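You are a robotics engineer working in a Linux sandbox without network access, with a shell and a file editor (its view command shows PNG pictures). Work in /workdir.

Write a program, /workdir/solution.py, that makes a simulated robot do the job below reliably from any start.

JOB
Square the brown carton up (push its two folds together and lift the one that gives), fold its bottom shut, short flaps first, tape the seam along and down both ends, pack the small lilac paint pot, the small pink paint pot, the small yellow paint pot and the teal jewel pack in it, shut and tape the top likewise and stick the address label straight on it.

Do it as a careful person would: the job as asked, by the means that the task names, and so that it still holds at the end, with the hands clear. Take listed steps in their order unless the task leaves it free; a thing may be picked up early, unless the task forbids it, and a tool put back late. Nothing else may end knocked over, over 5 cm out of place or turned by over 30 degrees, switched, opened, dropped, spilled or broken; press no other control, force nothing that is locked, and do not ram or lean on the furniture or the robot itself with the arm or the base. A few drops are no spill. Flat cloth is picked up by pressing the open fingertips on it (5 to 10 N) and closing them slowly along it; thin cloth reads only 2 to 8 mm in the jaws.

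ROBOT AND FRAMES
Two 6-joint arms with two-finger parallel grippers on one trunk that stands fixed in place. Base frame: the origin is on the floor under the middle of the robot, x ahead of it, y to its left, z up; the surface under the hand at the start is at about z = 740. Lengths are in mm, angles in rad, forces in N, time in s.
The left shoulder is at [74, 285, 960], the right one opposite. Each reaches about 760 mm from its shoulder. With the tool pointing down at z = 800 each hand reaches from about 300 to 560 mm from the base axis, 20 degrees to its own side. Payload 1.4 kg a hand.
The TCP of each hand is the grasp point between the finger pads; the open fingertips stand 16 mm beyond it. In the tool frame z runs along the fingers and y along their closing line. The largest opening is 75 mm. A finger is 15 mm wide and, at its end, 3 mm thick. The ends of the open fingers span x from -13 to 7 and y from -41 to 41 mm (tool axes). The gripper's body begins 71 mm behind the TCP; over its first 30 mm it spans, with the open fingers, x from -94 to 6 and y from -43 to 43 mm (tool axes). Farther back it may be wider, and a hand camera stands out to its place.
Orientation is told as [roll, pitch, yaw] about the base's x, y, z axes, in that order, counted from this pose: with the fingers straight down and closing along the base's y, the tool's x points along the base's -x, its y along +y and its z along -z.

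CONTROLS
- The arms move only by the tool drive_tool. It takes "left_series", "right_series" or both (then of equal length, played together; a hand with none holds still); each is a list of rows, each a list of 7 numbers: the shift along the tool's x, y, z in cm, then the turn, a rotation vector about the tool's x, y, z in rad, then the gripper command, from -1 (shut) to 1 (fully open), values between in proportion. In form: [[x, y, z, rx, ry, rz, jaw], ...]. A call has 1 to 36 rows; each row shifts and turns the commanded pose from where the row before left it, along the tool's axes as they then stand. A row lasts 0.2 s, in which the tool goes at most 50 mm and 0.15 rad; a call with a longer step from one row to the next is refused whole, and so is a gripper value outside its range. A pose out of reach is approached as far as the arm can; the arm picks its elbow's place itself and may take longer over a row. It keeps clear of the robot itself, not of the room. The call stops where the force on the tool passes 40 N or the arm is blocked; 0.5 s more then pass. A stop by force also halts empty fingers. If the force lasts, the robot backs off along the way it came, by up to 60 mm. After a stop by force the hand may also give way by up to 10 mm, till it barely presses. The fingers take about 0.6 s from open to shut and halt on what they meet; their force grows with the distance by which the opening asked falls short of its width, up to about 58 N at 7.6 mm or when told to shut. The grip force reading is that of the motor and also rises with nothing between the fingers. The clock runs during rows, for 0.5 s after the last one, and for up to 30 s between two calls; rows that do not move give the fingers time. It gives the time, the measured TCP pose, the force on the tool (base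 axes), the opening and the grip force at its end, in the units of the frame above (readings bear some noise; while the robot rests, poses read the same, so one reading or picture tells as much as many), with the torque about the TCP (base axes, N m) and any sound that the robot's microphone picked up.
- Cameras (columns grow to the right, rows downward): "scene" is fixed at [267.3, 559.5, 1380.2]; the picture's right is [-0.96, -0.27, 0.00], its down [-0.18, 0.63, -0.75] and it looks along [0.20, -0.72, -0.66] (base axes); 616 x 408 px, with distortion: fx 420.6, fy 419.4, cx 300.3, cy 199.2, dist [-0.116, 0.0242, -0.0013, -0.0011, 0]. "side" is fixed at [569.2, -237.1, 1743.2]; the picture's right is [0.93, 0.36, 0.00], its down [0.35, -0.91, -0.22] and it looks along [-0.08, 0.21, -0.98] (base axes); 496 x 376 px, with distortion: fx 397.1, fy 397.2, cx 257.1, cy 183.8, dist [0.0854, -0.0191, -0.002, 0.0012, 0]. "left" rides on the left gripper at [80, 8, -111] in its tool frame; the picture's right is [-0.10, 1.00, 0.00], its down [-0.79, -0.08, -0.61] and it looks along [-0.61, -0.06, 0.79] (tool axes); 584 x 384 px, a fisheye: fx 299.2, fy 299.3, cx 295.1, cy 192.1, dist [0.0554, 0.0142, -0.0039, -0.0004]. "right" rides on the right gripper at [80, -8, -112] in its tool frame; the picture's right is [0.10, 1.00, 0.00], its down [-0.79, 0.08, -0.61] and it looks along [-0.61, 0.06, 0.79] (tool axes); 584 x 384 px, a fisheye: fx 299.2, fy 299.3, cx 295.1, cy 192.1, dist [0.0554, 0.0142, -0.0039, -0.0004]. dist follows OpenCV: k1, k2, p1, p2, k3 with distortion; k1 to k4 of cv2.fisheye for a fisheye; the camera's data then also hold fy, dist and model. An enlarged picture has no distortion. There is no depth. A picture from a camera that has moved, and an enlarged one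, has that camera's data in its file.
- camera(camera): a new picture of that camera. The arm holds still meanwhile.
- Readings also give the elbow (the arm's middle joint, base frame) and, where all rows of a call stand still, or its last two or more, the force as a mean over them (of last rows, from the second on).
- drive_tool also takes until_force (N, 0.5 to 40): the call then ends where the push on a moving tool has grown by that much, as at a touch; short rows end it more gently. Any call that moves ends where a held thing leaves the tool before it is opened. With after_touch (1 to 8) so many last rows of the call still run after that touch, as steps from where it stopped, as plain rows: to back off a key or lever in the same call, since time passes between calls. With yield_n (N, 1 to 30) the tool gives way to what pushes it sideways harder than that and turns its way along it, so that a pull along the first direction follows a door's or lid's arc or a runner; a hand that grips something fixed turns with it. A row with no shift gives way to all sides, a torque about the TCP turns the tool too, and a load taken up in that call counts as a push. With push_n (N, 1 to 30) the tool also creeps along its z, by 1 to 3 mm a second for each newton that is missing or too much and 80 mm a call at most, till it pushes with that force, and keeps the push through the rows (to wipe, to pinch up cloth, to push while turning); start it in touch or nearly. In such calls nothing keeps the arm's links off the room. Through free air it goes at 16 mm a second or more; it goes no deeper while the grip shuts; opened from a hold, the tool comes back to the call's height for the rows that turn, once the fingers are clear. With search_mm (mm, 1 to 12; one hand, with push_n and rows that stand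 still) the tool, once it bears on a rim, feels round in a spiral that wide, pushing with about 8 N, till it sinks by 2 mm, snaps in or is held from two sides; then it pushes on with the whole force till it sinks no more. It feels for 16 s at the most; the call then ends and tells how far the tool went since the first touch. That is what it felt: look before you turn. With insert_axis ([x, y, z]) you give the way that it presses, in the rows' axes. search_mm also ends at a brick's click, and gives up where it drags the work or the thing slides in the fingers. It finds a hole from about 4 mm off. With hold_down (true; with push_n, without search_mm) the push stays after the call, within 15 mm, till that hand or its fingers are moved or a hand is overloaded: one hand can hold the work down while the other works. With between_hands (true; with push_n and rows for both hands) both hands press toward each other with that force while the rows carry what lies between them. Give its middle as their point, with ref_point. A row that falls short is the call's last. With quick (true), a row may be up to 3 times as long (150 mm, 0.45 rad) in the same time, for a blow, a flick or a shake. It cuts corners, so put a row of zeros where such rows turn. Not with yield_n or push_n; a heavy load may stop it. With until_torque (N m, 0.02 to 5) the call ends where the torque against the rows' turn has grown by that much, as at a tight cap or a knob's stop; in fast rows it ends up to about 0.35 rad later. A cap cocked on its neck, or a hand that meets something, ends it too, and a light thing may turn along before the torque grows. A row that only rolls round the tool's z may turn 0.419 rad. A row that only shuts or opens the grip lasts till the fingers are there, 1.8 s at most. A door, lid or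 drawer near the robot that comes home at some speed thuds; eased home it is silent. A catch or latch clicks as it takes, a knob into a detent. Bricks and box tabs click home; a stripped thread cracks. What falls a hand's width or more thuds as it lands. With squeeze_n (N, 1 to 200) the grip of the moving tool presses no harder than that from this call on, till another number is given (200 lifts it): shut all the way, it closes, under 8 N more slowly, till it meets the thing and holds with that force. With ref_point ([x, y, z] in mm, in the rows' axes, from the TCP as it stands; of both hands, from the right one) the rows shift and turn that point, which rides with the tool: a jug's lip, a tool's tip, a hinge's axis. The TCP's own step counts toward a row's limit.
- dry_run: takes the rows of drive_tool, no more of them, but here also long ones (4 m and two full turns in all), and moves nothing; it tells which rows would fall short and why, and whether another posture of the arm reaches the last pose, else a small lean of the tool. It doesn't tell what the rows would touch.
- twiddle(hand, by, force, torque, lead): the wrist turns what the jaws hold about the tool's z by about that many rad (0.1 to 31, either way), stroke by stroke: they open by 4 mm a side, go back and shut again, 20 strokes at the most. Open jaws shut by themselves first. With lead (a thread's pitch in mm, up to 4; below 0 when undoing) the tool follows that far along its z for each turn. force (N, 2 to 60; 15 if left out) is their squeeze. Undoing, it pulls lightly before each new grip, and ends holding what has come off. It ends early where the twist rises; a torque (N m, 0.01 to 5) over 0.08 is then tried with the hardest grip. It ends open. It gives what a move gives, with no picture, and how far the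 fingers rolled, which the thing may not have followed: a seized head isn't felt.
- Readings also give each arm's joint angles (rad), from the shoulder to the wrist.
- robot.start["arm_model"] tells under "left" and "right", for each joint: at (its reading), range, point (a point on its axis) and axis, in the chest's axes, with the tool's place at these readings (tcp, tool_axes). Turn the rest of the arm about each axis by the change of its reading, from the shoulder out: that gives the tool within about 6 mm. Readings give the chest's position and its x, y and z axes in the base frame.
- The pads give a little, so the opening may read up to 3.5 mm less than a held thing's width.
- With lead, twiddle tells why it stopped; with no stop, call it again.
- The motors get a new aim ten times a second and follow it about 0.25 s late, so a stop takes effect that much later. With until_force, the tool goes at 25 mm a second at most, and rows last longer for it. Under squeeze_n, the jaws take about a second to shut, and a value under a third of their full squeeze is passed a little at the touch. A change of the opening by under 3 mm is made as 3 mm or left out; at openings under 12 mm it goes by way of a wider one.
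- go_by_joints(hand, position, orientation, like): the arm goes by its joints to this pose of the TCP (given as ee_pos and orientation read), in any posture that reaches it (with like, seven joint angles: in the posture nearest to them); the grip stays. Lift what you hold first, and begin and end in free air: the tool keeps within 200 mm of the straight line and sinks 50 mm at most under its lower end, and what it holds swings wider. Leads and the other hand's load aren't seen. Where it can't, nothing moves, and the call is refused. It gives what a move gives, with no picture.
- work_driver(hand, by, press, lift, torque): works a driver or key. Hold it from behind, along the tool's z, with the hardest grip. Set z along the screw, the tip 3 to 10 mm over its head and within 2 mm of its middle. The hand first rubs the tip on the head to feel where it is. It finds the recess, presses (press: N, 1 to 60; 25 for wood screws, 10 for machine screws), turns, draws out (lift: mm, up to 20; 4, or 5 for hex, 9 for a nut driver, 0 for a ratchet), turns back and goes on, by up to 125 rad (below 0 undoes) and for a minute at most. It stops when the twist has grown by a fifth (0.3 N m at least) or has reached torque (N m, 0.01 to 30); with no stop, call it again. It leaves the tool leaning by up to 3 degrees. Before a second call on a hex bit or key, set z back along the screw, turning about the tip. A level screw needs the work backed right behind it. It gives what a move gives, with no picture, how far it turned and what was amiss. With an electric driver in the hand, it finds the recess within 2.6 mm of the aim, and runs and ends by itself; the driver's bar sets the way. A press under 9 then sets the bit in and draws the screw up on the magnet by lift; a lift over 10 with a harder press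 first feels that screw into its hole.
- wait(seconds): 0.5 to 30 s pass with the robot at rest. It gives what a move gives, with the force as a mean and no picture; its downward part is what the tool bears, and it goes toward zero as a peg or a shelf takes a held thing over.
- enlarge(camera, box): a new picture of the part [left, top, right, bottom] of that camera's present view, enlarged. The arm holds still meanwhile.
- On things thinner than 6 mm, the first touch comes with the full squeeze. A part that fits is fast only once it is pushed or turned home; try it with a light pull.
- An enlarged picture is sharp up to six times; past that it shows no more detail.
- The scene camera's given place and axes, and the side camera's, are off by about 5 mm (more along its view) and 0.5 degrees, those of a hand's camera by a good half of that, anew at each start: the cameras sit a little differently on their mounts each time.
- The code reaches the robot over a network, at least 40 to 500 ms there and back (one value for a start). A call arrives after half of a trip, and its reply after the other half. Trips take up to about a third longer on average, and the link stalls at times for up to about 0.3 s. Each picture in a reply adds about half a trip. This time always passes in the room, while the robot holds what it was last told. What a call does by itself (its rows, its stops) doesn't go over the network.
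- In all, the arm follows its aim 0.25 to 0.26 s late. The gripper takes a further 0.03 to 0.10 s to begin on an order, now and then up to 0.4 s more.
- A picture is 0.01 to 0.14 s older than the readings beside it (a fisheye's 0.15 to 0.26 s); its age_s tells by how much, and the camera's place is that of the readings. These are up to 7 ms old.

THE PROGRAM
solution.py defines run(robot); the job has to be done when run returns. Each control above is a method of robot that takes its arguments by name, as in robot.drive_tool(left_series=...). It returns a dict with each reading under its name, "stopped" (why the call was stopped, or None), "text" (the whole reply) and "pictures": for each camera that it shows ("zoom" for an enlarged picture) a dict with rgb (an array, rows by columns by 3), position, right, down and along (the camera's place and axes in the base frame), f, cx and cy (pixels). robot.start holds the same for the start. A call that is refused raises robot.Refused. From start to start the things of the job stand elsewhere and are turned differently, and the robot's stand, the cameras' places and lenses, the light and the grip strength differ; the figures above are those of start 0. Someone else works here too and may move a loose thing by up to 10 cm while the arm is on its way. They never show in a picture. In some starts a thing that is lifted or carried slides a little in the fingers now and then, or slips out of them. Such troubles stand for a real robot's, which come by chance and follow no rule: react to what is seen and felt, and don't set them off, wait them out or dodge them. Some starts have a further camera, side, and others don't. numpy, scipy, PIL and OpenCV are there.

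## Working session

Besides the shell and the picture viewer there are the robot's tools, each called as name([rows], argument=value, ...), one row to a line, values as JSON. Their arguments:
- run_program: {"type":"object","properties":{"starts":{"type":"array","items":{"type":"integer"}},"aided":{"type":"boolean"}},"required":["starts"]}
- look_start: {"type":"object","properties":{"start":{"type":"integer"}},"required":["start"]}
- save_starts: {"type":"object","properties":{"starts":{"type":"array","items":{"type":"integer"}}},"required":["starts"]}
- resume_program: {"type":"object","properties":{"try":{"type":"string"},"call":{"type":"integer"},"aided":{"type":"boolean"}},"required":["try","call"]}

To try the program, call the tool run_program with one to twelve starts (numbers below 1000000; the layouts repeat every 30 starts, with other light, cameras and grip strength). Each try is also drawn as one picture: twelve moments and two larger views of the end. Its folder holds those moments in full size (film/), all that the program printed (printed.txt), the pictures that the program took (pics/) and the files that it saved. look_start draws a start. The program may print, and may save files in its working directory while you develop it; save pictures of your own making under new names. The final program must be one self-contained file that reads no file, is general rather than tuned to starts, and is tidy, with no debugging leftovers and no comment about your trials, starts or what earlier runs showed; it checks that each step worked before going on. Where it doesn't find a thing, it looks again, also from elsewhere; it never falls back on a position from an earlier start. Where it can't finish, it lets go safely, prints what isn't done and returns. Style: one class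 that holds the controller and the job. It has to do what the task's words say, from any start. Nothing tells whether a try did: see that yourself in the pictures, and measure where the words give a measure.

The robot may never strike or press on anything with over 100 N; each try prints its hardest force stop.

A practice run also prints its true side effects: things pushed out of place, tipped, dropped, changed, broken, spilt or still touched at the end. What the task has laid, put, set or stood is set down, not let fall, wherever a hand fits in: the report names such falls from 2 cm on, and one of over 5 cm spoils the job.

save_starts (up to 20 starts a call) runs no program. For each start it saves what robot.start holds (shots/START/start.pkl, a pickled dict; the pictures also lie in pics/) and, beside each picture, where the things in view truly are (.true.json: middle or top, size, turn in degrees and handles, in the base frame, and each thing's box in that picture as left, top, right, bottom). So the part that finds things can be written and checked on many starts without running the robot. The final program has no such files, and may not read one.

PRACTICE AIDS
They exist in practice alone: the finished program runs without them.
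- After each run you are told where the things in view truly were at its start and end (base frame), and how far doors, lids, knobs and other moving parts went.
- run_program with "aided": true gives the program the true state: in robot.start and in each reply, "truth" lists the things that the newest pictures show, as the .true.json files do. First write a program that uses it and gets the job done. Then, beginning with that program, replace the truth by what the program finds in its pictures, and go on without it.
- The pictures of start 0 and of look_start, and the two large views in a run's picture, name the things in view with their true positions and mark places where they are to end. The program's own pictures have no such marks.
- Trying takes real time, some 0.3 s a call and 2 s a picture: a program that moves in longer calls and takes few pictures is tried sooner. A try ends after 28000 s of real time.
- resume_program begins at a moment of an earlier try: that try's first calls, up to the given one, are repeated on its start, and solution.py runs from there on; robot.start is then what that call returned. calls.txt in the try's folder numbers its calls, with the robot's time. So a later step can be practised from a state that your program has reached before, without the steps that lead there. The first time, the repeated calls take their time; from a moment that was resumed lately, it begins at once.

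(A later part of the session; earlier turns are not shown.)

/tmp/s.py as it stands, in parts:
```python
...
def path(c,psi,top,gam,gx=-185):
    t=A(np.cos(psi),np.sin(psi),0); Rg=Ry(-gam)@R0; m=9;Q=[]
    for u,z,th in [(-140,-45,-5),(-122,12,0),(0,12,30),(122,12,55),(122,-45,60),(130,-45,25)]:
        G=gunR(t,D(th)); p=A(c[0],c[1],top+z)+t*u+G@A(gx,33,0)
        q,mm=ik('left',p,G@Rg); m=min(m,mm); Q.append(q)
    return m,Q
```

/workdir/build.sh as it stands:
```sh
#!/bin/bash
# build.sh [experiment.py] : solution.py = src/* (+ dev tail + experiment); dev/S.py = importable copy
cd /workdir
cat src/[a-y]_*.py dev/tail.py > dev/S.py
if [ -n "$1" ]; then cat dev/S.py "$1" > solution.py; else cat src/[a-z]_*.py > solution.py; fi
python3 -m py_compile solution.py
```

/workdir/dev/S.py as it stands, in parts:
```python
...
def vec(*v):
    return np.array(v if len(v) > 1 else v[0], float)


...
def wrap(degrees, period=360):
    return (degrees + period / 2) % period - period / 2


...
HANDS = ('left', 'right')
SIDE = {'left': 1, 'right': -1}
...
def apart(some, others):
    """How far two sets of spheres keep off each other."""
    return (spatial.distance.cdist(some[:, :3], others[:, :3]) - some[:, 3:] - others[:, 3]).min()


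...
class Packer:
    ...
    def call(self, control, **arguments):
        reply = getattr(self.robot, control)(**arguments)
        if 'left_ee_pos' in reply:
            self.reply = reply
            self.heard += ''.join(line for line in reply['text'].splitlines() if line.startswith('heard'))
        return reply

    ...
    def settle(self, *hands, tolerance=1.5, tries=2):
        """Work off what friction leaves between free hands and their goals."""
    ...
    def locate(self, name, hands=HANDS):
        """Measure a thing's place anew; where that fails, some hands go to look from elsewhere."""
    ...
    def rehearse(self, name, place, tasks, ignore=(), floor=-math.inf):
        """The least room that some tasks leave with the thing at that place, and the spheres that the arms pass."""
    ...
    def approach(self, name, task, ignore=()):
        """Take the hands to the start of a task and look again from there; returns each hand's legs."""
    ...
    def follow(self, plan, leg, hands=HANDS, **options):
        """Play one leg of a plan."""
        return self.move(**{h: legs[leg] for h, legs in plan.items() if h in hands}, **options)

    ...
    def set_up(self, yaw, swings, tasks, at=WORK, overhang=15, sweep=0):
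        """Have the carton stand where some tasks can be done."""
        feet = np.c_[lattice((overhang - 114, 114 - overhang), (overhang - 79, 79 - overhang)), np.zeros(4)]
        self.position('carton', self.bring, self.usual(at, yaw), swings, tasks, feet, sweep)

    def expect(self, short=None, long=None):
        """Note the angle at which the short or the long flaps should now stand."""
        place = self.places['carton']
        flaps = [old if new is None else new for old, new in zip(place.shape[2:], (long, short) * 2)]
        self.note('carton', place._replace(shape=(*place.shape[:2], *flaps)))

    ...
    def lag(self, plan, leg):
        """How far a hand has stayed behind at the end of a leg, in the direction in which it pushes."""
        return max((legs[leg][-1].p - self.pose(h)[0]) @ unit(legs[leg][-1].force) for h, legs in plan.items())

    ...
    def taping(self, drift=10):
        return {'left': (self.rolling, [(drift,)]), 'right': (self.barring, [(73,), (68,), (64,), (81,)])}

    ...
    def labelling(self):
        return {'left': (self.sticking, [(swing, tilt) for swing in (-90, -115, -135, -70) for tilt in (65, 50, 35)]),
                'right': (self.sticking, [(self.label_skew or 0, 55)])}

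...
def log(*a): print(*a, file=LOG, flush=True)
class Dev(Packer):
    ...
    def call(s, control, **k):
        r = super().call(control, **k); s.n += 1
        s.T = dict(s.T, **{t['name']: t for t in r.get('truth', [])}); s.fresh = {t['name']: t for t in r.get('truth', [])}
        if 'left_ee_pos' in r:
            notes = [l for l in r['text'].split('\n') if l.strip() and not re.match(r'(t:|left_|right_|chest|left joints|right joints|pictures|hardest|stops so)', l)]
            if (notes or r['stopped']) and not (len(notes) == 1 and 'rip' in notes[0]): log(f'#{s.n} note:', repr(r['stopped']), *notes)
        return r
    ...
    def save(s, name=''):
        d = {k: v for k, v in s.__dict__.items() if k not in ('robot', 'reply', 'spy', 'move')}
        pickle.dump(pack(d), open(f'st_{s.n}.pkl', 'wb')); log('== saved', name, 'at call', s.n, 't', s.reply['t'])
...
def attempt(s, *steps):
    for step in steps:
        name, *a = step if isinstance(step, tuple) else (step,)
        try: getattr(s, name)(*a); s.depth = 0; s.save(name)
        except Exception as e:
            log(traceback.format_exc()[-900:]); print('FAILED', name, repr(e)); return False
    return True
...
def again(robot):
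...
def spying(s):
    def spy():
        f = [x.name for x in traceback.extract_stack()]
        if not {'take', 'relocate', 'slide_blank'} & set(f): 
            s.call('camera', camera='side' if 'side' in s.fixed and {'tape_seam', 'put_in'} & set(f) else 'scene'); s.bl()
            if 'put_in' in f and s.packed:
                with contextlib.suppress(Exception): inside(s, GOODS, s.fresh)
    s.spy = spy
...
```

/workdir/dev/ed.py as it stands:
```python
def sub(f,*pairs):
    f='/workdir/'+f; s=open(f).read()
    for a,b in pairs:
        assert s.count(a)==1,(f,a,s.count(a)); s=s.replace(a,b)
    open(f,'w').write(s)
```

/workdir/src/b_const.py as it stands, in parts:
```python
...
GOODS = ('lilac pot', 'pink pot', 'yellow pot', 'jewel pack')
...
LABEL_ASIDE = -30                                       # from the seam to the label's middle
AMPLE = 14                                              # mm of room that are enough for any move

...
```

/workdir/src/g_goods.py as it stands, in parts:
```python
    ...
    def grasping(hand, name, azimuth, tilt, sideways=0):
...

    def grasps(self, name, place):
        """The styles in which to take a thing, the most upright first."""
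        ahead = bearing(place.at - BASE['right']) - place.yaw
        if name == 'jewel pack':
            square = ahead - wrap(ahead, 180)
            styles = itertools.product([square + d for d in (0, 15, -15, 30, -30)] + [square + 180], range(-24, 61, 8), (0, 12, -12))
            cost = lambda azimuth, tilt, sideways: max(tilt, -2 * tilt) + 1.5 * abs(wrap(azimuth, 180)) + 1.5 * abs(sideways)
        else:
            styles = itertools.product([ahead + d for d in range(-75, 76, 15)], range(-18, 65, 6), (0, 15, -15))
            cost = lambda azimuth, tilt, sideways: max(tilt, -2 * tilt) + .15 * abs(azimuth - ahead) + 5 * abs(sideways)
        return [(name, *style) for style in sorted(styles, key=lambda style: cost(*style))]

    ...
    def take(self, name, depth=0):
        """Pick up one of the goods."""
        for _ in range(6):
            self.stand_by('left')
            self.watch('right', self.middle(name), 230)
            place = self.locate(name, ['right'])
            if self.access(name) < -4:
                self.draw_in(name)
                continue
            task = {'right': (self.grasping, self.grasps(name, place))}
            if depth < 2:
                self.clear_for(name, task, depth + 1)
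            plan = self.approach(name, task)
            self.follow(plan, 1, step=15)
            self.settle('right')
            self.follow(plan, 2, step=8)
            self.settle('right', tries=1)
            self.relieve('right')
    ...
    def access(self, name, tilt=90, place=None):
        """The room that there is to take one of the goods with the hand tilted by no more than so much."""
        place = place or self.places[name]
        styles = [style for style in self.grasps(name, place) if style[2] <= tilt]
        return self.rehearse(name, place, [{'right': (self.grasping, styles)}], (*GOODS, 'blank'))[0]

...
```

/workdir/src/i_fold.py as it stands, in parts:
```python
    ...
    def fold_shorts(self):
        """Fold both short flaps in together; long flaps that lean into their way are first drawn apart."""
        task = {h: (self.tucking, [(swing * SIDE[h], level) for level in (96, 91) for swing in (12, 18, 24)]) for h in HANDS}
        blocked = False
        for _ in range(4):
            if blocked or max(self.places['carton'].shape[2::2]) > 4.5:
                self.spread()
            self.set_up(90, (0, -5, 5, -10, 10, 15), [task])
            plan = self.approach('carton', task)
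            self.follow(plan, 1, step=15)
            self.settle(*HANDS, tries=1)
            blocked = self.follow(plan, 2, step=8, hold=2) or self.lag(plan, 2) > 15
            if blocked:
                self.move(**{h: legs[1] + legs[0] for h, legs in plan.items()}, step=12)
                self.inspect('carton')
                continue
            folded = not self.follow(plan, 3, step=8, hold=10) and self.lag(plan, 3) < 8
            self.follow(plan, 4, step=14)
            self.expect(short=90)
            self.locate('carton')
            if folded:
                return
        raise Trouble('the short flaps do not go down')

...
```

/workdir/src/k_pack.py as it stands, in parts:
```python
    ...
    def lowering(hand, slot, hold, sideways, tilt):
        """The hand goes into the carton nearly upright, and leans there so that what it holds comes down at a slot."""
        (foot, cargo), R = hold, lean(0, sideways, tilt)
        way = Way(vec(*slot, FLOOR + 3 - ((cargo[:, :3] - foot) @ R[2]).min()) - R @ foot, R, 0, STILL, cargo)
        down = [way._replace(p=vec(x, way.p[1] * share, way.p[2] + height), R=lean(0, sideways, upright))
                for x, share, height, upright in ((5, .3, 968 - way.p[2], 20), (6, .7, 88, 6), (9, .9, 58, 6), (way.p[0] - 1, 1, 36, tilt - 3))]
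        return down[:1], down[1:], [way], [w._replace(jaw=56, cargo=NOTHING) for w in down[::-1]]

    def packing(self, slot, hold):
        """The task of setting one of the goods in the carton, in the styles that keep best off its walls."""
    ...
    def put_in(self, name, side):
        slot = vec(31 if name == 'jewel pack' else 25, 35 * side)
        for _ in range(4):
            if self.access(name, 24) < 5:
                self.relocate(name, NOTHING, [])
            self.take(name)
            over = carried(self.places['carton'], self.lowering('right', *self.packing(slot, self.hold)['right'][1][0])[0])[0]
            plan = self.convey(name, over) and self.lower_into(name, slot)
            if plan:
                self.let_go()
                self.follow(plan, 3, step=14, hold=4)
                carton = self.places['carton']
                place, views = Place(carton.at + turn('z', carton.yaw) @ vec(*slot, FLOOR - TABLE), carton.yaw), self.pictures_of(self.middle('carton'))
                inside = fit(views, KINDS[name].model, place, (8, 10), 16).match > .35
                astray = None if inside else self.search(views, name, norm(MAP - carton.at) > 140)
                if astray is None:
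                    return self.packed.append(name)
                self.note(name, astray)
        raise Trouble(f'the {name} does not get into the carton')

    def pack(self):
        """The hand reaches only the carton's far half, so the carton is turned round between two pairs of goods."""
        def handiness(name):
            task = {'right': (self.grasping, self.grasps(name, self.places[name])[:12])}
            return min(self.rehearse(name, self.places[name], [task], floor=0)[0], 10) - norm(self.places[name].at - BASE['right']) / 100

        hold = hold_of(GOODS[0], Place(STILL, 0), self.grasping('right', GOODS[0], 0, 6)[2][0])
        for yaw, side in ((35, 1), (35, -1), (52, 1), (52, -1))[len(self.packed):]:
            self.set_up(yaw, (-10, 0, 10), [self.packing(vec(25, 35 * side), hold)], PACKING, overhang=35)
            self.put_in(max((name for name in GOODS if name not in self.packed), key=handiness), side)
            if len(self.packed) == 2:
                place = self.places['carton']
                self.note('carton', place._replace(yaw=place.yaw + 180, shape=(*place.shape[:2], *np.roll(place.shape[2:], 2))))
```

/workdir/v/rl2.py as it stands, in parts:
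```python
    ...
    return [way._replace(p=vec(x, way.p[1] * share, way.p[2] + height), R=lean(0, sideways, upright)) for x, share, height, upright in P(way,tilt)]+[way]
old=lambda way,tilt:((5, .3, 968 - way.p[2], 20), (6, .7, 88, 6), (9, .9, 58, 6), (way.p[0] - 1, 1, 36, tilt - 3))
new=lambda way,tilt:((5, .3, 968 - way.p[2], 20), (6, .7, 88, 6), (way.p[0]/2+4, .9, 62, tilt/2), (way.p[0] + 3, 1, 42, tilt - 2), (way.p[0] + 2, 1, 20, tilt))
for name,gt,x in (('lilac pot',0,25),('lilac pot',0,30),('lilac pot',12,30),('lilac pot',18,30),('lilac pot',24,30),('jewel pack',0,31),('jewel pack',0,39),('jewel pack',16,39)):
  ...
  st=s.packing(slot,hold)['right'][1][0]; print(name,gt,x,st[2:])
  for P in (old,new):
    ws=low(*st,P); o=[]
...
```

```bash
cd /workdir; cat dev/lg.sh; awk '/saved pack goods/{f=1} f' runs/103_start64/log.txt | grep -v "saw\|station" | cut -c1-200 | head -50
```

```text
#!/bin/bash
# lg.sh run_start [from-line-regex] [width] : compact log
sed -n "/${2:-saved mapped}/,\$p" /workdir/runs/$1/log.txt | grep -v "^  File\|^    *[~^]\+$" | sed 's/\. / /g; s/\.\]/]/g; s/\[ */[/g; s/  */ /g; s/\.0\b//g' | cut -c1-${3:-130}
== saved pack goods at call 783 t 1115.5
#783 t1116 > close top
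#783 t1116 >> fold_shorts
#783 t1116 >>> bring (500 20 90°)
#790 T:  lb=89 rb=89 ([414.0, 23.0, 748.0], -130.0) 90
#791   leg 1 l err [-8.  1. -7.] F [ 7.  0. -1.] w0 r err [-1.  0. -1.] F [-2. -4.  0.] w0 
#792 T:  bb=90 fb=90 lb=89 rb=89 ([414.0, 23.0, 748.0], -130.0) 90
#794   leg 2 l err [ 4.  0. -2.] F [10.  6. -1.] w0 r err [ 3. -1.  2.] F [-6. -8.  3.] w0 
#795 T:  bb=90 fb=90 lb=89 rb=89 ([417.0, 25.0, 748.0], -130.0) 90
#796   leg 3 l err [0. 1. 1.] F [ 5.  4. -1.] w0 r err [10.  0.  2.] F [-5. -3. -1.] w0 
#797 T:  bb=90 fb=90 lb=89 rb=89 None 90
#798   leg 4 l err [-1.  0.  1.] F [-1. -1. -2.] w0 r err [-0.  1. -3.] F [ 4.  1. -0.] w0 
#799 T:  bb=90 fb=90 lb=89 rb=89 None 90
#803 T:  bb=90 lb=89 rb=89 ([509.0, 27.0, 748.0], -88.0) 90
#809 T:  lb=89 rb=89 ([509.0, 27.0, 748.0], -88.0) 90
#810   leg 1 l err [-5. -1. -1.] F [ 0. -0.  2.] w0 r err [-1.  2.  1.] F [-3.  0.  3.] w0 
#811 T:  lb=89 rb=89 ([509.0, 27.0, 748.0], -88.0) 90
#813   leg 2 l err [ 6.  3. -2.] F [-3.  5.  3.] w0 r err [ 4. -2. -1.] F [-4. -5.  1.] w0 
#814 T:  lb=89 rb=89 lt=34 rt=35 ([513.0, 28.0, 748.0], -88.0) 90
#815   leg 3 l err [-3. 14. -3.] F [-6.  0. -0.] w0 r err [ 3.  9. 14.] F [-7.  1.  4.] w0 
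#816 T:  bb=90 fb=90 lb=89 rb=89 lt=164 rt=134 ([513.0, 28.0, 748.0], -88.0) 90
#817   leg 4 l err [-0. -1. -3.] F [-2. -1. -2.] w0 r err [ 2.  2. -4.] F [-2.  0. -3.] w0 
#818 T:  lb=89 rb=89 lt=92 rt=76 ([513.0, 22.0, 748.0], -87.0) 90
#822 T:  bb=90 lb=89 rb=89 lt=92 rt=76 ([513.0, 22.0, 748.0], -87.0) 90
#828 T:  lb=89 rb=89 lt=92 rt=76 ([513.0, 22.0, 748.0], -87.0) 90
#829   leg 1 l err [-5. -1. -1.] F [ 1. -1.  2.] w0 r err [-5.  0. -2.] F [-2. -0.  3.] w0 
#830 T:  lb=89 rb=89 lt=92 rt=76 ([513.0, 22.0, 748.0], -87.0) 90
#832   leg 2 l err [-14. -13.  -9.] F [-6.  0.  0.] w0 r err [-13.  14.  -9.] F [-5. -1. -0.] w0 
#833 T:  bb=90 lb=89 rb=89 lt=92 rt=76 ([513.0, 22.0, 748.0], -87.0) 90
#834   leg 3 l err [-2. 16. -5.] F [-6.  1.  0.] w0 r err [ 5.  9. 14.] F [-8.  1.  6.] w0 
#835 T:  bb=90 fb=90 lb=89 rb=89 lt=166 rt=134 ([513.0, 22.0, 748.0], -87.0) 90
#836   leg 4 l err [-0. -1. -4.] F [-2. -1. -2.] w0 r err [ 2.  3. -3.] F [-2. -1. -3.] w0 
#837 T:  bb=90 lb=89 rb=89 lt=98 rt=80 ([512.0, 14.0, 748.0], -87.0) 90
#841 T:  bb=90 lb=89 rb=89 lt=98 rt=80 ([512.0, 14.0, 748.0], -87.0) 90
#847 T:  lb=89 rb=89 lt=98 rt=80 ([512.0, 14.0, 748.0], -87.0) 90
#848   leg 1 l err [-6. -2. -1.] F [1. 0. 2.] w0 r err [-2.  1.  2.] F [1. 0. 2.] w0 
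#849 T:  lb=89 rb=89 lt=98 rt=80 ([512.0, 14.0, 748.0], -87.0) 90
#851   leg 2 l err [-13. -13.  -8.] F [-6.  0. -0.] w0 r err [-14.  15.  -6.] F [-5. -1. -0.] w0 
#852 T:  bb=90 lb=89 rb=89 lt=98 rt=80 ([512.0, 14.0, 748.0], -87.0) 90
#853   leg 3 l err [-2. 18. -5.] F [-6.  2.  0.] w0 r err [ 3.  9. 13.] F [-5.  2.  5.] w0 
#854 T:  bb=90 fb=90 lb=89 rb=89 lt=167 rt=134 ([512.0, 14.0, 748.0], -87.0) 90
#855   leg 4 l err [-0. -1. -4.] F [ 0. -0. -3.] w0 r err [ 2.  2. -4.] F [-1.  0. -2.] w0 
#856 T:  bb=90 lb=89 rb=89 lt=100 rt=80 ([510.0, 8.0, 748.0], -85.0) 90
#860 T:  bb=90 lb=89 rb=89 lt=100 rt=80 ([510.0, 8.0, 748.0], -85.0) 90
#866 T:  lb=89 rb=89 lt=100 rt=80 ([510.0, 8.0, 748.0], -85.0) 90
#867   leg 1 l err [-4. -2. -0.] F [-1.  1.  2.] w0 r err [-1.  2.  0.] F [ 1. -1.  2.] w0 
#868 T:  lb=89 rb=89 lt=100 rt=80 ([510.0, 8.0, 748.0], -85.0) 90
#870   leg 2 l err [-15. -14.  -8.] F [-5.  0. -0.] w0 r err [-16.  16.  -9.] F [-4. -1. -0.] w0 
#871 T:  bb=90 lb=89 rb=89 lt=100 rt=80 ([510.0, 8.0, 748.0], -85.0) 90
#872   leg 3 l err [-6. 15. -4.] F [-4.  1.  0.] w0 r err [ 3. 10. 12.] F [-7.  1.  4.] w0 
```

```bash
cd /workdir; cat > x/t4.py <<'E'
def run(robot):
    s = again(robot); s.verbose = False; spying(s)
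    task = {h: (s.tucking, [(swing * SIDE[h], level) for level in (96, 91) for swing in (12, 18, 24)]) for h in HANDS}
    for hold in (3, 5):
        s.set_up(90, (0, -5, 5, -10, 10, 15), [task])
        plan = s.approach('carton', task)
        s.follow(plan, 1, step=15); s.settle(*HANDS, tries=1); s.follow(plan, 2, step=8, hold=2); s.follow(plan, 3, step=8, hold=10)
        for _ in range(hold): s.call('wait', seconds=30)
        log('held', hold * 30, 'lag', s.lag(plan, 3)); s.spy()
        s.follow(plan, 4, step=14); s.expect(short=90); s.locate('carton')
        s.call('wait', seconds=20); s.spy()
    s.closed['top'] = 1; s.save('shorts')
    attempt(s, ('fold_longs', [s.taping(), s.labelling()], 0))
E
./build.sh x/t4.py
```

```text
(no output)
```

resume_program(try="103_start64", call=783, aided=true)

```text
start 64: the program ran to its end; ended at 1571 s after 151 calls; force stops 0; side effects: none; picture: runs/104_start64/film.png
truly, at the start (base frame, mm): brown carton middle [438.0, 133.0, 742.0], turned -25.0 degrees; small lilac paint pot middle [756.0, -102.0, 759.0], turned -118.0 degrees; brown carton inside top [419.0, 93.0, 818.0], turned -25.0 degrees; small pink paint pot middle [520.0, -124.0, 759.0], turned -40.0 degrees; small yellow paint pot middle [607.0, -240.0, 759.0], turned 138.0 degrees; teal jewel pack middle [704.0, -155.0, 753.0], turned 127.0 degrees; address label middle [768.0, 24.0, 815.0], turned -61.0 degrees; brown carton left bottom flap middle [370.0, 71.0, 748.0], turned to 0.0 degrees (shut 90.0, open 0.0); brown carton left wall middle [406.0, 148.0, 748.0], turned to 2.0 degrees (shut 90.0, open 0.0); brown carton front bottom flap middle [400.0, 53.0, 742.0], turned to 0.0 degrees (shut 90.0, open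 0.0); brown carton left top flap middle [442.0, 225.0, 748.0], turned to 0.0 degrees (shut 90.0, open 0.0); brown carton back bottom flap middle [535.0, -11.0, 751.0], turned to 0.0 degrees (shut 90.0, open 0.0); brown carton front top flap middle [476.0, 213.0, 742.0], turned to 0.0 degrees (shut 90.0, open 0.0); red tape gun middle [272.0, 377.0, 769.0], turned 57.0 degrees; brown carton back wall middle [573.0, 69.0, 751.0], turned to 178.0 degrees (shut 90.0, open 0.0); brown carton back top flap middle [611.0, 150.0, 751.0], turned to 0.0 degrees (shut 90.0, open 0.0)
truly, at the end (base frame, mm): brown carton middle [472.0, -15.0, 792.0], turned -145.0 degrees; small pink paint pot middle [388.0, 64.0, 765.0], turned 67.0 degrees; small yellow paint pot middle [417.0, -8.0, 766.0], turned -8.0 degrees; teal jewel pack middle [438.0, 101.0, 760.0], turned -148.0 degrees; address label middle [768.0, 24.0, 815.0], turned -61.0 degrees; brown carton back top flap middle [401.0, 89.0, 869.0], turned to 48.0 degrees (shut 90.0, open 0.0); brown carton right top flap middle [368.0, 6.0, 841.0], turned to 87.3 degrees (shut 90.0, open 0.0); brown carton front top flap middle [455.0, 9.0, 868.0], turned to 49.9 degrees (shut 90.0, open 0.0); brown carton right wall middle [337.0, -15.0, 792.0], turned to 90.4 degrees (shut 90.0, open 0.0); brown carton back wall middle [385.0, 112.0, 792.0], turned to 89.6 degrees (shut 90.0, open 0.0); brown carton left top flap middle [490.0, 92.0, 831.0], turned to 102.7 degrees (shut 90.0, open 0.0); brown carton back bottom flap middle [407.0, 81.0, 742.0], turned to 90.0 degrees (shut 90.0, open 0.0); brown carton left wall middle [520.0, 113.0, 792.0], turned to 90.4 degrees (shut 90.0, open 0.0); brown carton left bottom flap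 middle [489.0, 91.0, 745.0], turned to 89.7 degrees (shut 90.0, open 0.0); red tape gun middle [305.0, 400.0, 769.0], turned 85.0 degrees
truly, parts that move: brown carton left bottom flap turns from 90 (shut) to 0 (open) degrees: 0 at the start, 0 to 160.6 on the way, 89.7 at the end; brown carton left wall turns from 90 (shut) to 0 (open) degrees: 2 at the start, 2 to 135 on the way, 90.4 at the end; brown carton front bottom flap turns from 90 (shut) to 0 (open) degrees: 0 at the start, -1.7 to 90.4 on the way, 90 at the end; brown carton left top flap turns from 90 (shut) to 0 (open) degrees: 0 at the start, -1.9 to 168.6 on the way, 102.7 at the end; brown carton back bottom flap turns from 90 (shut) to 0 (open) degrees: 0 at the start, -1.2 to 90.4 on the way, 90 at the end; brown carton front top flap turns from 90 (shut) to 0 (open) degrees: 0 at the start, -1.4 to 90.3 on the way, 49.9 at the end; brown carton back wall turns from 90 (shut) to 0 (open) degrees: 178 at the start, 45 to 178 on the way, 89.6 at the end; brown carton back top flap turns from 90 (shut) to 0 (open) degrees: 0 at the start, -2.1 to 87.4 on the way, 48 at the end
```

```bash
cd /workdir; grep -v "saw\|station\|leg [124]" runs/104_start64/log.txt | cut -c1-170 | sed -n 8,60p
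```

```text
#799 T:  bb=90 lb=89 rb=89 ([510.0, 26.0, 748.0], -89.0) 90
#803 T:  bb=90 lb=89 rb=89 ([510.0, 26.0, 748.0], -89.0) 90
#809 T:  lb=89 rb=89 ([510.0, 26.0, 748.0], -89.0) 90
#811 T:  lb=89 rb=89 ([510.0, 26.0, 748.0], -89.0) 90
#814 T:  lb=89 rb=89 lt=34 rt=34 ([516.0, 27.0, 748.0], -89.0) 90
#815   leg 3 l err [-2. 14. -5.] F [-6. -0.  1.] w0 r err [ 5.  9. 14.] F [-7.  0.  4.] w0 
#816 T:  bb=90 fb=90 lb=89 rb=89 lt=163 rt=134 ([516.0, 27.0, 748.0], -89.0) 90
held 90 lag 15.783052646882714
#820 T:  bb=90 fb=90 lb=89 rb=89 lt=166 rt=134 ([516.0, 27.0, 748.0], -89.0) 90
#822 T:  lb=89 rb=89 lt=101 rt=81 ([516.0, 22.0, 748.0], -89.0) 90
#826 T:  lb=89 rb=89 lt=101 rt=81 ([516.0, 22.0, 748.0], -89.0) 90
#828 T:  lb=89 rb=89 lt=101 rt=81 ([516.0, 22.0, 748.0], -89.0) 90
#834 T:  lb=89 rb=89 lt=101 rt=81 ([516.0, 22.0, 748.0], -89.0) 90
#836 T:  lb=89 rb=89 lt=101 rt=81 ([516.0, 22.0, 748.0], -89.0) 90
#839 T:  bb=90 lb=89 rb=89 lt=101 rt=81 ([516.0, 22.0, 748.0], -89.0) 90
#840   leg 3 l err [-3. 17. -6.] F [-8.  1. -0.] w0 r err [ 5.  9. 14.] F [-7.  0.  4.] w0 
#841 T:  bb=90 fb=90 lb=89 rb=89 lt=167 rt=134 ([516.0, 22.0, 748.0], -89.0) 90
held 150 lag 15.45744181910012
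#847 T:  bb=90 fb=90 lb=89 rb=89 lt=168 rt=134 ([516.0, 21.0, 748.0], -89.0) 90
#849 T:  bb=90 lb=89 rb=89 lt=102 rt=81 ([515.0, 15.0, 748.0], -88.0) 90
#853 T:  lb=89 rb=89 lt=102 rt=81 ([515.0, 15.0, 748.0], -88.0) 90
#855 T:  lb=89 rb=89 lt=102 rt=81 ([515.0, 15.0, 748.0], -88.0) 90
== saved shorts at call 855 t 1480.4
#855 t1480 > fold_longs 0
#855 t1480 >> bring (425 45 28°)
#861 T:  lb=89 rb=89 lt=102 rt=81 ([515.0, 15.0, 748.0], -88.0) 90
#863 T:  bb=90 lb=89 rb=89 lt=102 rt=81 ([515.0, 15.0, 748.0], -88.0) 90
#866 T:  bb=90 lb=89 rb=89 lt=102 rt=81 ([516.0, 14.0, 748.0], -88.0) 90
#867   leg 3 l err [ 9. -1.  6.] F [-3.  2.  1.] w0 r err [-5. 12. -0.] F [-2. -4. -4.] w0 
#868 T:  bb=90 lb=89 rb=89 lt=102 rt=81 ([454.0, 45.0, 748.0], -140.0) 90
#870 T:  bb=90 lb=89 rb=89 lt=102 rt=81 ([454.0, 44.0, 748.0], -140.0) 90
#874 T:  bb=90 lb=89 rb=89 lt=102 rt=81 ([454.0, 44.0, 748.0], -140.0) 90
#880 T:  bb=90 fb=90 rb=89 lt=102 rt=81 ([454.0, 44.0, 748.0], -140.0) 90
#882 T:  bb=90 fb=90 lb=89 rb=89 lt=102 rt=81 ([454.0, 44.0, 748.0], -140.0) 90
#885 T:  bb=90 fb=90 lb=89 rb=89 lt=102 rt=81 ([455.0, 42.0, 748.0], -140.0) 90
#886   leg 3 l err [ 7.  7. -2.] F [-5.  4.  1.] w0 r err [-11.  -2.  -3.] F [ 8. -5. -1.] w0 
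#887 T:  bb=90 fb=90 lb=89 lt=102 rt=81 ([431.0, 52.0, 748.0], -159.0) 90
#889 T:  bb=90 fb=90 lb=89 lt=102 rt=81 ([431.0, 51.0, 748.0], -159.0) 90
#893 T:  bb=90 fb=90 lt=102 rt=81 ([431.0, 51.0, 748.0], -159.0) 90
#893 t1523 >> bring (425 45 28°)
#899 T:  bb=90 fb=90 lt=102 rt=81 ([431.0, 51.0, 748.0], -159.0) 90
#901 T:  bb=90 fb=90 lt=102 rt=81 ([431.0, 51.0, 748.0], -159.0) 90
#904 T:  bb=90 fb=90 lt=102 rt=81 ([432.0, 50.0, 748.0], -159.0) 90
#905   leg 3 l err [-9. -8. -0.] F [ 2.  3. -2.] w0 r err [8. 1. 2.] F [-5. -4.  0.] w0 
#906 T:  bb=90 fb=90 lt=102 rt=81 ([433.0, 46.0, 748.0], -145.0) 90
#908 T:  bb=90 fb=90 lt=102 rt=81 ([433.0, 46.0, 748.0], -146.0) 90
#912 T:  bb=90 fb=90 lb=89 lt=102 rt=81 ([433.0, 46.0, 748.0], -146.0) 90
#918 T:  bb=90 fb=90 lb=89 lt=102 rt=81 ([433.0, 46.0, 748.0], -146.0) 90
#920 T:  bb=90 fb=90 lt=102 rt=81 ([433.0, 46.0, 748.0], -146.0) 90
#924 T:  bb=90 fb=90 lt=102 rt=81 ([433.0, 46.0, 748.0], -146.0) 90
#925   leg 3 l err [ 6. -3.  4.] F [ 0. -0.  7.] w0 r err [ 8. -2.  3.] F [-0. -2.  6.] w0 
#926 T:  bb=90 fb=90 lb=89 bt=87 ft=90 lt=102 rt=90 ([428.0, 48.0, 748.0], -145.0) 90
#928 T:  bb=90 fb=90 lb=89 bt=48 ft=49 lt=102 rt=87 ([428.0, 48.0, 748.0], -145.0) 90
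```

```bash
cd /workdir; python3 - <<'E'
import sys; sys.path.insert(0,'dev')
from ed import sub
sub('src/i_fold.py',
("""            folded = not self.follow(plan, 3, step=8, hold=10) and self.lag(plan, 3) < 8
""","""            folded = not self.follow(plan, 3, step=8, hold=10) and self.lag(plan, 3) < 22
            if folded and self.lag(plan, 3) > 8:
                self.call('wait', seconds=30)
"""),
('''        """Fold both short flaps in together; long flaps that lean into their way are first drawn apart."""''',
 '''        """Fold both short flaps in together; long flaps that lean into their way are first drawn apart.

        A flap that meets the goods before it is right down is held there till its crease has set.
        """'''))
sub('src/g_goods.py',
('''    def grasps(self, name, place):
        """The styles in which to take a thing, the most upright first."""
''','''    def grasps(self, name, place, most=90):
        """The styles in which to take a thing, tilted by so much at the most; first those that suit its packing."""
'''),
("cost = lambda azimuth, tilt, sideways: max(tilt, -2 * tilt) + 1.5 * abs(wrap(azimuth, 180))","cost = lambda azimuth, tilt, sideways: abs(tilt - 14) + 1.5 * abs(wrap(azimuth, 180))"),
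("cost = lambda azimuth, tilt, sideways: max(tilt, -2 * tilt) + .15","cost = lambda azimuth, tilt, sideways: abs(tilt - 16) + .15"),
("for style in sorted(styles, key=lambda style: cost(*style))]","for style in sorted(styles, key=lambda style: cost(*style)) if style[1] <= most]"),
("task = {'right': (self.grasping, self.grasps(name, place))}","task = {'right': (self.grasping, self.grasps(name, place, STEEP if self.access(name, STEEP) >= 5 else 90))}"),
("""        styles = [style for style in self.grasps(name, place) if style[2] <= tilt]
        return self.rehearse(name, place, [{'right': (self.grasping, styles)}], (*GOODS, 'blank'))[0]""",
"""        return self.rehearse(name, place, [{'right': (self.grasping, self.grasps(name, place, tilt))}], (*GOODS, 'blank'))[0]"""))
sub('src/b_const.py',("AMPLE = 14 ","STEEP = 30                                              # greatest tilt of a grasp that suits the packing\nAMPLE = 14 "))
sub('src/k_pack.py',
("(6, .7, 88, 6), (9, .9, 58, 6), (way.p[0] - 1, 1, 36, tilt - 3))]","(6, .7, 88, 6),\n                                                   (way.p[0] / 2, .9, 60, tilt / 2.5), (way.p[0] + 1, 1, 40, tilt - 3))]"),
("slot = vec(31 if name == 'jewel pack' else 25, 35 * side)","slot = vec(38 if name == 'jewel pack' else 29, 35 * side)"),
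("self.access(name, 24) < 5","self.access(name, STEEP) < 5"),
("self.grasping('right', GOODS[0], 0, 6)","self.grasping('right', GOODS[0], 0, 16)"),
("self.packing(vec(25, 35 * side), hold)","self.packing(vec(29, 35 * side), hold)"))
E
./build.sh x/e2.py; cd v; sed -i 's/^new=.*/new=lambda way,tilt:((5, .3, 968 - way.p[2], 20), (6, .7, 88, 6), (way.p[0]\/2, .9, 60, tilt\/2.5), (way.p[0] + 1, 1, 40, tilt - 3))/; s/for P in (old,new)/for P in (new,)/; s/^for name,gt,x in .*/for name,gt,x in [("lilac pot",g,29) for g in (-12,0,12,18,24,30)]+[("jewel pack",g,38) for g in (0,16,24)]:/' rl2.py; python3 rl2.py; export OMP_NUM_THREADS=1; timeout 570 python3 ../dev/ideal.py 0 4 6 7 12 | cut -c1-700
```

```text
lilac pot -12 29 (17.0, 9)
     65/83/28[-] 16/53/19[-] 12/43/15[-] 9/33/10[-] 6/25/9[-] 2/19/7[-] 4/10/7[2] 6/6/7[-4] x 17.0
lilac pot 0 29 (17.0, 12)
     64/82/28[-] 15/51/20[-] 11/40/15[-] 8/30/10[-] 4/21/9[-] 0/15/8[-] 2/9/7[4] 5/6/7[0] x 22.0
lilac pot 12 29 (17.0, 15)
     63/81/28[-] 15/49/19[-] 10/37/14[-] 7/27/11[-] 2/17/9[-] -1/12/8[-] 1/9/7[7] 3/6/7[6] x 27.0
lilac pot 18 29 (17.0, 18)
     62/80/28[-] 14/48/19[-] 11/35/14[-] 7/23/10[-] 3/12/9[-] 0/9/7[-] 3/6/7[7] 5/3/7[8] x 29.0
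lilac pot 24 29 (17.0, 18)
     63/81/28[-] 15/50/19[-] 10/37/15[-] 5/26/10[-] 1/15/9[-] -2/12/7[-] 0/9/7[8] 2/6/7[8] x 32.0
lilac pot 30 29 (17.0, 21)
     64/82/28[-] 15/51/20[-] 10/37/15[-] 6/24/10[-] 2/12/9[-] 0/9/7[-] 2/6/7[8] 4/3/7[8] x 34.0
jewel pack 0 38 (20.0, 15)
     57/75/25[-] 14/40/18[-] 11/28/13[-] 8/18/10[-] 4/10/8[-] 1/9/6[-] 3/6/6[1] 6/3/6[-2] x 25.0
jewel pack 16 38 (17.0, 18)
     57/74/26[-] 14/36/14[-] 11/24/9[-] 7/14/6[-] 4/7/5[-] 1/8/3[-] 3/5/3[2] 6/2/3[2] x 28.0
jewel pack 24 38 (20.0, 18)
     56/74/26[-] 14/38/19[-] 10/26/14[-] 6/16/11[-] 2/10/9[-] -1/11/7[-] 1/8/7[3] 3/5/7[3] x 31.0
== 0: sim 1162 cpu 40: erect(375 30 87°)14 cpu16; reloc lilac(460 -258>460 -380); reloc yellow(529 -183>440 -300); longs(400 20 28°)14; 0.8; h_gun(408 464 70°)14; pack(380 -40 35°)14; pack(380 -40 52°)14; 0.4; 0.9; horts(500 20 85°)14; longs(400 20 28°)14; 0.8
== 4: sim 1215 cpu 64: erect(400 120 110°)10 via(403 165 155°) cpu37; reloc pink(517 -125>540 -200); erect(400 95 110°)14; horts(425 45 90°)14; longs(425 45 28°)14; 0.8; h_gun(360 528 85°)14; pack(405 10 35°)14; pack(405 10 52°)14; 0.4; 0.9; reloc jewel(702 -155>540 -200); reloc lilac(753 -102>540 -200); horts(500 20 90°)14; longs(425 45 28°)14; 0.8
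== 6: sim 1192 cpu 63: erect(425 120 118°)14 via(349 131 149°) cpu36; reloc jewel(528 -150>560 -220); erect(425 120 118°)14; horts(425 45 90°)14; longs(425 45 28°)13; 1.0; h_gun(360 528 85°)14; pack(405 10 35°)14; pack(405 10 52°)14; 0.4; 0.9; reloc pink(706 -60>540 -200); horts(500 20 90°)13; longs(425 45 28°)14; 0.8
== 7: sim 1130 cpu 32: erect(375 56 103°)11 cpu4; horts(400 4 90°)14; longs(400 4 22°)14; 0.9; h_gun(408 414 78°)14; pack(380 -56 35°)14; pack(380 -56 52°)14; 0.4; 0.9; horts(500 54 85°)10;  !fold_shorts[3] l:arm-31 r:arm-31; longs(400 4 22°)14; 0.8;  !draw_longs[4] l:cmdarm-1 r:cmdarm-1
== 12: sim 1246 cpu 217: erect(350 144 101°)-7 via(369 218 142°) cpu130; reloc pink(462 -84>540 -200); erect(350 144 101°)-7 cpu59; erect(400 94 101°)14; horts(400 45 95°)14; longs(400 45 28°)14; 0.9; h_gun(360 528 85°)14; pack(405 10 35°)14; reloc lilac(599 -68>540 -200); pack(405 10 52°)14; 0.4; 0.9; drawn yellow pot(751 -80 -2°)(705 -133 -2°); reloc yellow(750 -80>540 -200); horts(500 20 90°)14; longs(400 45 28°)14; 0.8
```

```bash
cd /workdir; awk '/saved fold_longs at call 221/{f=1} f' runs/103_start67/log.txt | grep -v "station\| T: " | cut -c1-230 | head -34; grep -n "^26[0-9]\|^25[5-9]" runs/103_start67/calls.txt | cut -c1-260 | head -14
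```

```text
== saved fold_longs at call 221 t 449.0
#221 t449 >> tape
#221 t449 >>> ready_gun
#221 t449 >>>> fetch_gun
#221 t449 >>>>> swing_gun (383 415 70°)
#221 t449 >>>>>> grasp_gun
#227   saw tape gun (682 238 8°)  m0.78 err [-8.7  2.8] 0.7°
#228   leg 1 l err [-6.  4.  3.] F [1. 1. 1.] w55 
#232   leg 2 l err [-1. -0.  2.] F [-1. -0.  3.] w55 
#238 t477 >>>>>> lay_gun (383 415 70°)
#247   saw tape gun (391 423 70°)  m0.65 err [-2.1  7. ] 0.5°
#247 t486 >>>>> grasp_gun
#251   saw tape gun (382 415 71°)  m0.72 err [-11.2  -0.5] 0.6°
#255   saw tape gun (382 416 71°)  m0.71 err [-11.6  -0.2] 0.8°
#256   leg 1 l err [-9.  4.  0.] F [-0. -1.  2.] w55 
#259   leg 2 l err [-1.  1. -2.] F [0. 1. 2.] w55 
#266   grip [-195.8   32.9  752.8] turned [ 0.   3.6 -0.4] centre err [-3.1  6.1  7.5]
#266 t519 >>> tape_seam 0 6
#270   saw carton (398 9 22°) [917.  93.  47.  94.  52.  87.] m0.78 err [-11.3   1.5] 0.9°
#271   leg 1 r err [-7.  4. -2.] F [ 0. -0.  2.] w0 
#274   leg 2 r err [-10.   3.   0.] F [-2.  1. 21.] w0 
#279     roll [-143.  -50.   18.] at [-145.    8.  -55.] lean 19  
#282     roll [-126.   -50.     9.     6.5] at [-124.   -3.  -50.] lean 9  
#283 note: 'stopped in row 6 (left hand): the arm was blocked; the commanded pose is now the measured one' heard: rip stopped in row 6 (left hand): the arm was blocked; the commanded pose is now the measured one
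#284     roll [-126.   -26.    13.     6.5] at [-123.   15.  -47.] lean 13 rip TRUE y 12.2 z -61 roll -7.7 seamerr 3.6 yaw -0.2
!! tape pass failed: the tape gun is held up
#291 t561 >>> ready_gun
#292 note: None heard: snap
#294   grip [-197.9   34.8  755.7] turned [ 0.   4.1 -1.1] centre err [-3.1  2.5  6.5]
#294 t565 >>> tape_seam -4 6
#298   saw carton (402 -0 21°) [917.  91.  48.  91.  50.  91.] m0.86 err [-10.3   1.7] -0.1°
#299   leg 1 r err [-6.  3. -2.] F [ 0. -0.  2.] w0 
#302   leg 2 r err [-11.   1.   0.] F [-2. -0. 22.] w0 
#307     roll [-143.  -50.   18.] at [-141.   -4.  -48.] lean 17  
255:255 499.5 s camera
256:256 501.3 s drive_tool
257:257 501.7 s camera
258:258 503.0 s drive_tool
259:259 505.0 s drive_tool
260:260 505.2 s camera
261:261 506.6 s drive_tool
262:262 508.7 s drive_tool
263:263 510.7 s drive_tool
264:264 518.7 s drive_tool
265:265 519.0 s camera
266:266 519.4 s camera
267:267 522.6 s drive_tool
268:268 527.4 s drive_tool
```

```bash
cd /workdir; awk '/saved fold_longs at call 221/{f=1} f' runs/103_start67/log.txt | grep "roll \|note\|!!\|tape_seam" | cut -c1-150 | sed -n 6,50p; grep -l "was blocked" runs/10[03]_start*/log.txt runs/09[6-9]_start*/log.txt; grep -h "roll \[-126. *-26" runs/10[03]_start*/log.txt | cut -c1-150 | head -40
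```

```text
!! tape pass failed: the tape gun is held up
#292 note: None heard: snap
#294 t565 >>> tape_seam -4 6
#307     roll [-143.  -50.   18.] at [-141.   -4.  -48.] lean 17  
#310     roll [-126.   -50.     9.     6.5] at [-124.    0.  -49.] lean 9  
#311 note: 'stopped in row 6 (left hand): the arm was blocked; the commanded pose is now the measured one' heard: rip stopped in row 6 (left hand): th
#312     roll [-126.   -26.    13.     6.5] at [-124.   22.  -50.] lean 12 rip TRUE y 15.1 z -63 roll -7.6 seamerr -0.6 yaw -0.2
#314 note: None heard: snap
!! tape pass failed: the tape gun is held up
#396 t720 >>> tape_seam 5 7
#409     roll [-143.  -50.   18.] at [-139.   -2.  -47.] lean 17  
#412     roll [-126.  -50.    9.    7.] at [-123.   -4.  -44.] lean 8 rip 
#413 note: 'stopped in row 6 (left hand): the arm was blocked; the commanded pose is now the measured one' heard: rip stopped in row 6 (left hand): th
#414     roll [-126.  -26.   13.    7.] at [-123.   19.  -45.] lean 12 rip TRUE y 17.4 z -55 roll -1.9 seamerr 8.8 yaw -0.5
!! tape pass failed: the tape gun is held up
#422 note: None heard: snap
#424 t766 >>> tape_seam -9 7
#437     roll [-143.  -50.   18.] at [-137.   -5.  -45.] lean 17  
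#440     roll [-126.  -50.    9.    7.] at [-124.   -5.  -42.] lean 8  
#441 note: 'stopped in row 6 (left hand): the arm was blocked; the commanded pose is now the measured one' heard: rip stopped in row 6 (left hand): th
#442     roll [-126.  -26.   13.    7.] at [-124.   18.  -41.] lean 12 rip TRUE y 5.9 z -52 roll -3.2 seamerr -5.6 yaw -0.2
!! tape pass failed: the tape gun is held up
#450 note: None heard: snap
#498 t888 >>> tape_seam 10 7
#511     roll [-143.  -50.   18.] at [-139.   -4.  -49.] lean 17  
#514     roll [-126.  -50.    9.    7.] at [-122.   -2.  -49.] lean 8  
#515 note: 'stopped in row 6 (left hand): the arm was blocked; the commanded pose is now the measured one' heard: rip stopped in row 6 (left hand): th
#516     roll [-126.  -26.   13.    7.] at [-121.   23.  -52.] lean 12 rip TRUE y 23.7 z -67 roll -3.2 seamerr 14.9 yaw 0.5
#518 note: None heard: snap
!! tape pass failed: the tape gun is held up
!! TROUBLE shut and tape the bottom Trouble('the tape does not stick') [('close', 2290), ('tape', 2280)]
#565 t998 >>> tape_seam 0 6
#578     roll [-143.  -50.   18.] at [-138.   -4.  -46.] lean 17  
#581     roll [-126.   -50.     9.     6.5] at [-124.   -6.  -42.] lean 8 rip 
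#582     roll [-126.   -26.    13.     6.5] at [-121.    4.  -29.] lean 11 rip TRUE y -1.5 z -35 roll 2.8 seamerr 5.6 yaw 1.1
#584     roll [-126.   -20.    16.     6.5] at [-121.    3.  -21.] lean 15  
#585     roll [-126.   -15.    18.     6.5] at [-121.    2.  -14.] lean 16 rip 
#586     roll [-107.    16.    14.     0.5] at [-93.  -8.  27.] lean 11 rip 
#587     roll [-50.   12.   12.    0.5  12. ] at [-47.   1.  15.] lean 11 rip, rip TRUE y -2.3 z 9 roll 3.0 seamerr 5.7 yaw 1.1
#590     roll [-8.  12.  22.   0.5 12. ] at [-2.  3. 14.] lean 21 rip, rip 
#591     roll [34.  12.  36.   0.5 12. ] at [45.  0. 14.] lean 33 rip 
#592     roll [76.  12.  46.   0.5 12. ] at [93. -3. 14.] lean 41 rip, rip TRUE y -6.1 z 6 roll 4.9 seamerr 1.8 yaw 1.1
#595     roll [92.  12.  46.   0.5  9. ] at [107.   1.  14.] lean 42  
#596     roll [135. -13.  58.] at [142.  -1.   7.] lean 56 rip 
#597     roll [135.  -13.   58.    1.1   0.8] at [149.   2.   5.] lean 55  
runs/103_start67/log.txt
runs/096_start14/log.txt
#327     roll [-126.   -26.    13.     6.5] at [-124.    1.  -35.] lean 12 rip TRUE y 5.2 z -38 roll -3.4 seamerr 2.1 yaw 1.2
#1036     roll [-126.   -26.    13.     6.5] at [-123.   -3.  -30.] lean 12 rip TRUE y -3.1 z -32 roll 0.4 seamerr 1.8 yaw 0.8
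#322     roll [-126.   -26.    13.     6.5] at [-122.    3.  -35.] lean 12 rip TRUE y 1.2 z -37 roll -1.0 seamerr 4.4 yaw 0.6
#771     roll [-126.   -26.    13.     6.5] at [-121.   -1.  -30.] lean 12 rip TRUE y -5.4 z -33 roll 3.0 seamerr 5.7 yaw 0.5
#368     roll [-126.   -26.    13.     6.5] at [-124.    4.  -33.] lean 12 rip TRUE y 1.0 z -36 roll -0.4 seamerr 0.5 yaw 0.6
#918     roll [-126.   -26.    13.     6.5] at [-122.    0.  -28.] lean 12 rip TRUE y -0.1 z -32 roll 0.5 seamerr -0.3 yaw 0.0
#394     roll [-126.   -26.    13.     6.5] at [-125.   -1.  -32.] lean 12 rip TRUE y -1.5 z -36 roll -1.0 seamerr 0.2 yaw 0.6
#848     roll [-126.   -26.    13.     6.5] at [-124.   -3.  -27.] lean 12 rip TRUE y -0.1 z -32 roll -1.8 seamerr 0.4 yaw 0.9
#434     roll [-126.   -26.    13.     6.5] at [-124.    0.  -32.] lean 12 rip TRUE y -5.2 z -36 roll 4.8 seamerr 1.3 yaw 0.8
#893     roll [-126.   -26.    13.     6.5] at [-123.   -2.  -27.] lean 12 rip TRUE y -0.5 z -31 roll 2.4 seamerr 2.3 yaw -0.3
#374     roll [-126.   -26.    13.     6.5] at [-108.   11.  -54.] lean 9  TRUE y -112.6 z -49 roll 49.2 seamerr 3.8 yaw 0.9
#401     roll [-126.   -26.    13.     6.5] at [-104.    9.  -51.] lean 9  TRUE y -113.9 z -49 roll 47.5 seamerr -3.5 yaw 0.9
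#551     roll [-126.  -26.   13.    7.] at [-122.    1.  -34.] lean 12 rip TRUE y -12.0 z -37 roll 0.1 seamerr -2.6 yaw 0.2
#611     roll [-126.  -26.   13.    7.] at [-121.    1.  -34.] lean 11 rip TRUE y 9.4 z -37 roll 0.1 seamerr 17.4 yaw -0.3
#1149     roll [-126.   -26.    13.     6.5] at [-123.    0.  -28.] lean 12 rip TRUE y 0.3 z -32 roll -0.4 seamerr 6.5 yaw 0.2
#354     roll [-126.   -26.    13.     6.5] at [-125.    0.  -34.] lean 12 rip TRUE y 3.2 z -36 roll -1.1 seamerr 0.4 yaw -0.3
#847     roll [-126.   -26.    13.     6.5] at [-124.   -2.  -28.] lean 12 rip TRUE y -5.3 z -30 roll 1.5 seamerr -0.5 yaw 0.6
#414     roll [-126.   -26.    13.     6.5] at [-126.    3.  -36.] lean 13 rip TRUE y -1.1 z -36 roll 1.1 seamerr 0.5 yaw 1.1
#325     roll [-126.   -26.    13.     6.5] at [-127.   -0.  -30.] lean 13 rip TRUE y 1.8 z -31 roll 1.6 seamerr -0.2 yaw 0.3
#830     roll [-126.   -26.    13.     6.5] at [-124.   -7.  -26.] lean 12 rip TRUE y -6.5 z -27 roll 3.3 seamerr 0.2 yaw 0.6
#325     roll [-126.   -26.    13.     6.5] at [-125.    0.  -34.] lean 12 rip TRUE y -1.7 z -37 roll 0.5 seamerr 1.8 yaw -0.2
#840     roll [-126.   -26.    13.     6.5] at [-124.   -2.  -28.] lean 13  TRUE y 20.9 z -37 roll -11.2 seamerr 0.4 yaw -1.0
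#867     roll [-126.   -26.    13.     6.5] at [-125.   -0.  -27.] lean 13 rip TRUE y -4.5 z -31 roll 0.5 seamerr -4.0 yaw -1.2
#393     roll [-126.   -26.    13.     6.5] at [-124.    0.  -33.] lean 12 rip TRUE y 5.2 z -36 roll -2.3 seamerr 6.0 yaw -0.2
#284     roll [-126.   -26.    13.     6.5] at [-123.   15.  -47.] lean 13 rip TRUE y 12.2 z -61 roll -7.7 seamerr 3.6 yaw -0.2
#312     roll [-126.   -26.    13.     6.5] at [-124.   22.  -50.] lean 12 rip TRUE y 15.1 z -63 roll -7.6 seamerr -0.6 yaw -0.2
#414     roll [-126.  -26.   13.    7.] at [-123.   19.  -45.] lean 12 rip TRUE y 17.4 z -55 roll -1.9 seamerr 8.8 yaw -0.5
#442     roll [-126.  -26.   13.    7.] at [-124.   18.  -41.] lean 12 rip TRUE y 5.9 z -52 roll -3.2 seamerr -5.6 yaw -0.2
#516     roll [-126.  -26.   13.    7.] at [-121.   23.  -52.] lean 12 rip TRUE y 23.7 z -67 roll -3.2 seamerr 14.9 yaw 0.5
#582     roll [-126.   -26.    13.     6.5] at [-121.    4.  -29.] lean 11 rip TRUE y -1.5 z -35 roll 2.8 seamerr 5.6 yaw 1.1
#1126     roll [-126.   -26.    13.     6.5] at [-121.   -6.  -29.] lean 12 rip, snap, rip TRUE y -12.9 z -36 roll 4.3 seamerr 6.4 yaw 0.5
#318     roll [-126.   -26.    13.     6.5] at [-127.   -0.  -34.] lean 13 rip TRUE y -0.6 z -38 roll 0.1 seamerr 3.4 yaw 0.1
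#811     roll [-126.   -26.    13.     6.5] at [-127.   -3.  -29.] lean 13 rip TRUE y -3.6 z -34 roll -0.2 seamerr 3.4 yaw 0.2
#324     roll [-126.   -26.    13.     6.5] at [-123.    1.  -34.] lean 12 rip TRUE y 0.4 z -39 roll -1.8 seamerr 1.5 yaw 0.4
#900     roll [-126.   -26.    13.     6.5] at [-122.   -4.  -29.] lean 13 snap, rip TRUE y -6.9 z -34 roll 2.6 seamerr 4.1 yaw 0.7
#350     roll [-126.   -26.    13.     6.5] at [-124.   -0.  -32.] lean 12 rip TRUE y -2.1 z -36 roll -0.3 seamerr 4.4 yaw 0.6
#798     roll [-126.   -26.    13.     6.5] at [-121.   -2.  -27.] lean 12 rip TRUE y -9.1 z -32 roll 4.6 seamerr 3.6 yaw 0.7
#322     roll [-126.   -26.    13.     6.5] at [-125.    1.  -32.] lean 12 rip TRUE y -1.9 z -33 roll 1.8 seamerr 5.0 yaw 1.2
#822     roll [-126.   -26.    13.     6.5] at [-103.    8.  -42.] lean 8  TRUE y -115.2 z -36 roll 44.1 seamerr -3.8 yaw 2.5
#877     roll [-126.   -26.    13.     6.5] at [-124.    1.  -26.] lean 12  TRUE y -3.1 z -27 roll 0.8 seamerr -1.7 yaw 0.2
```

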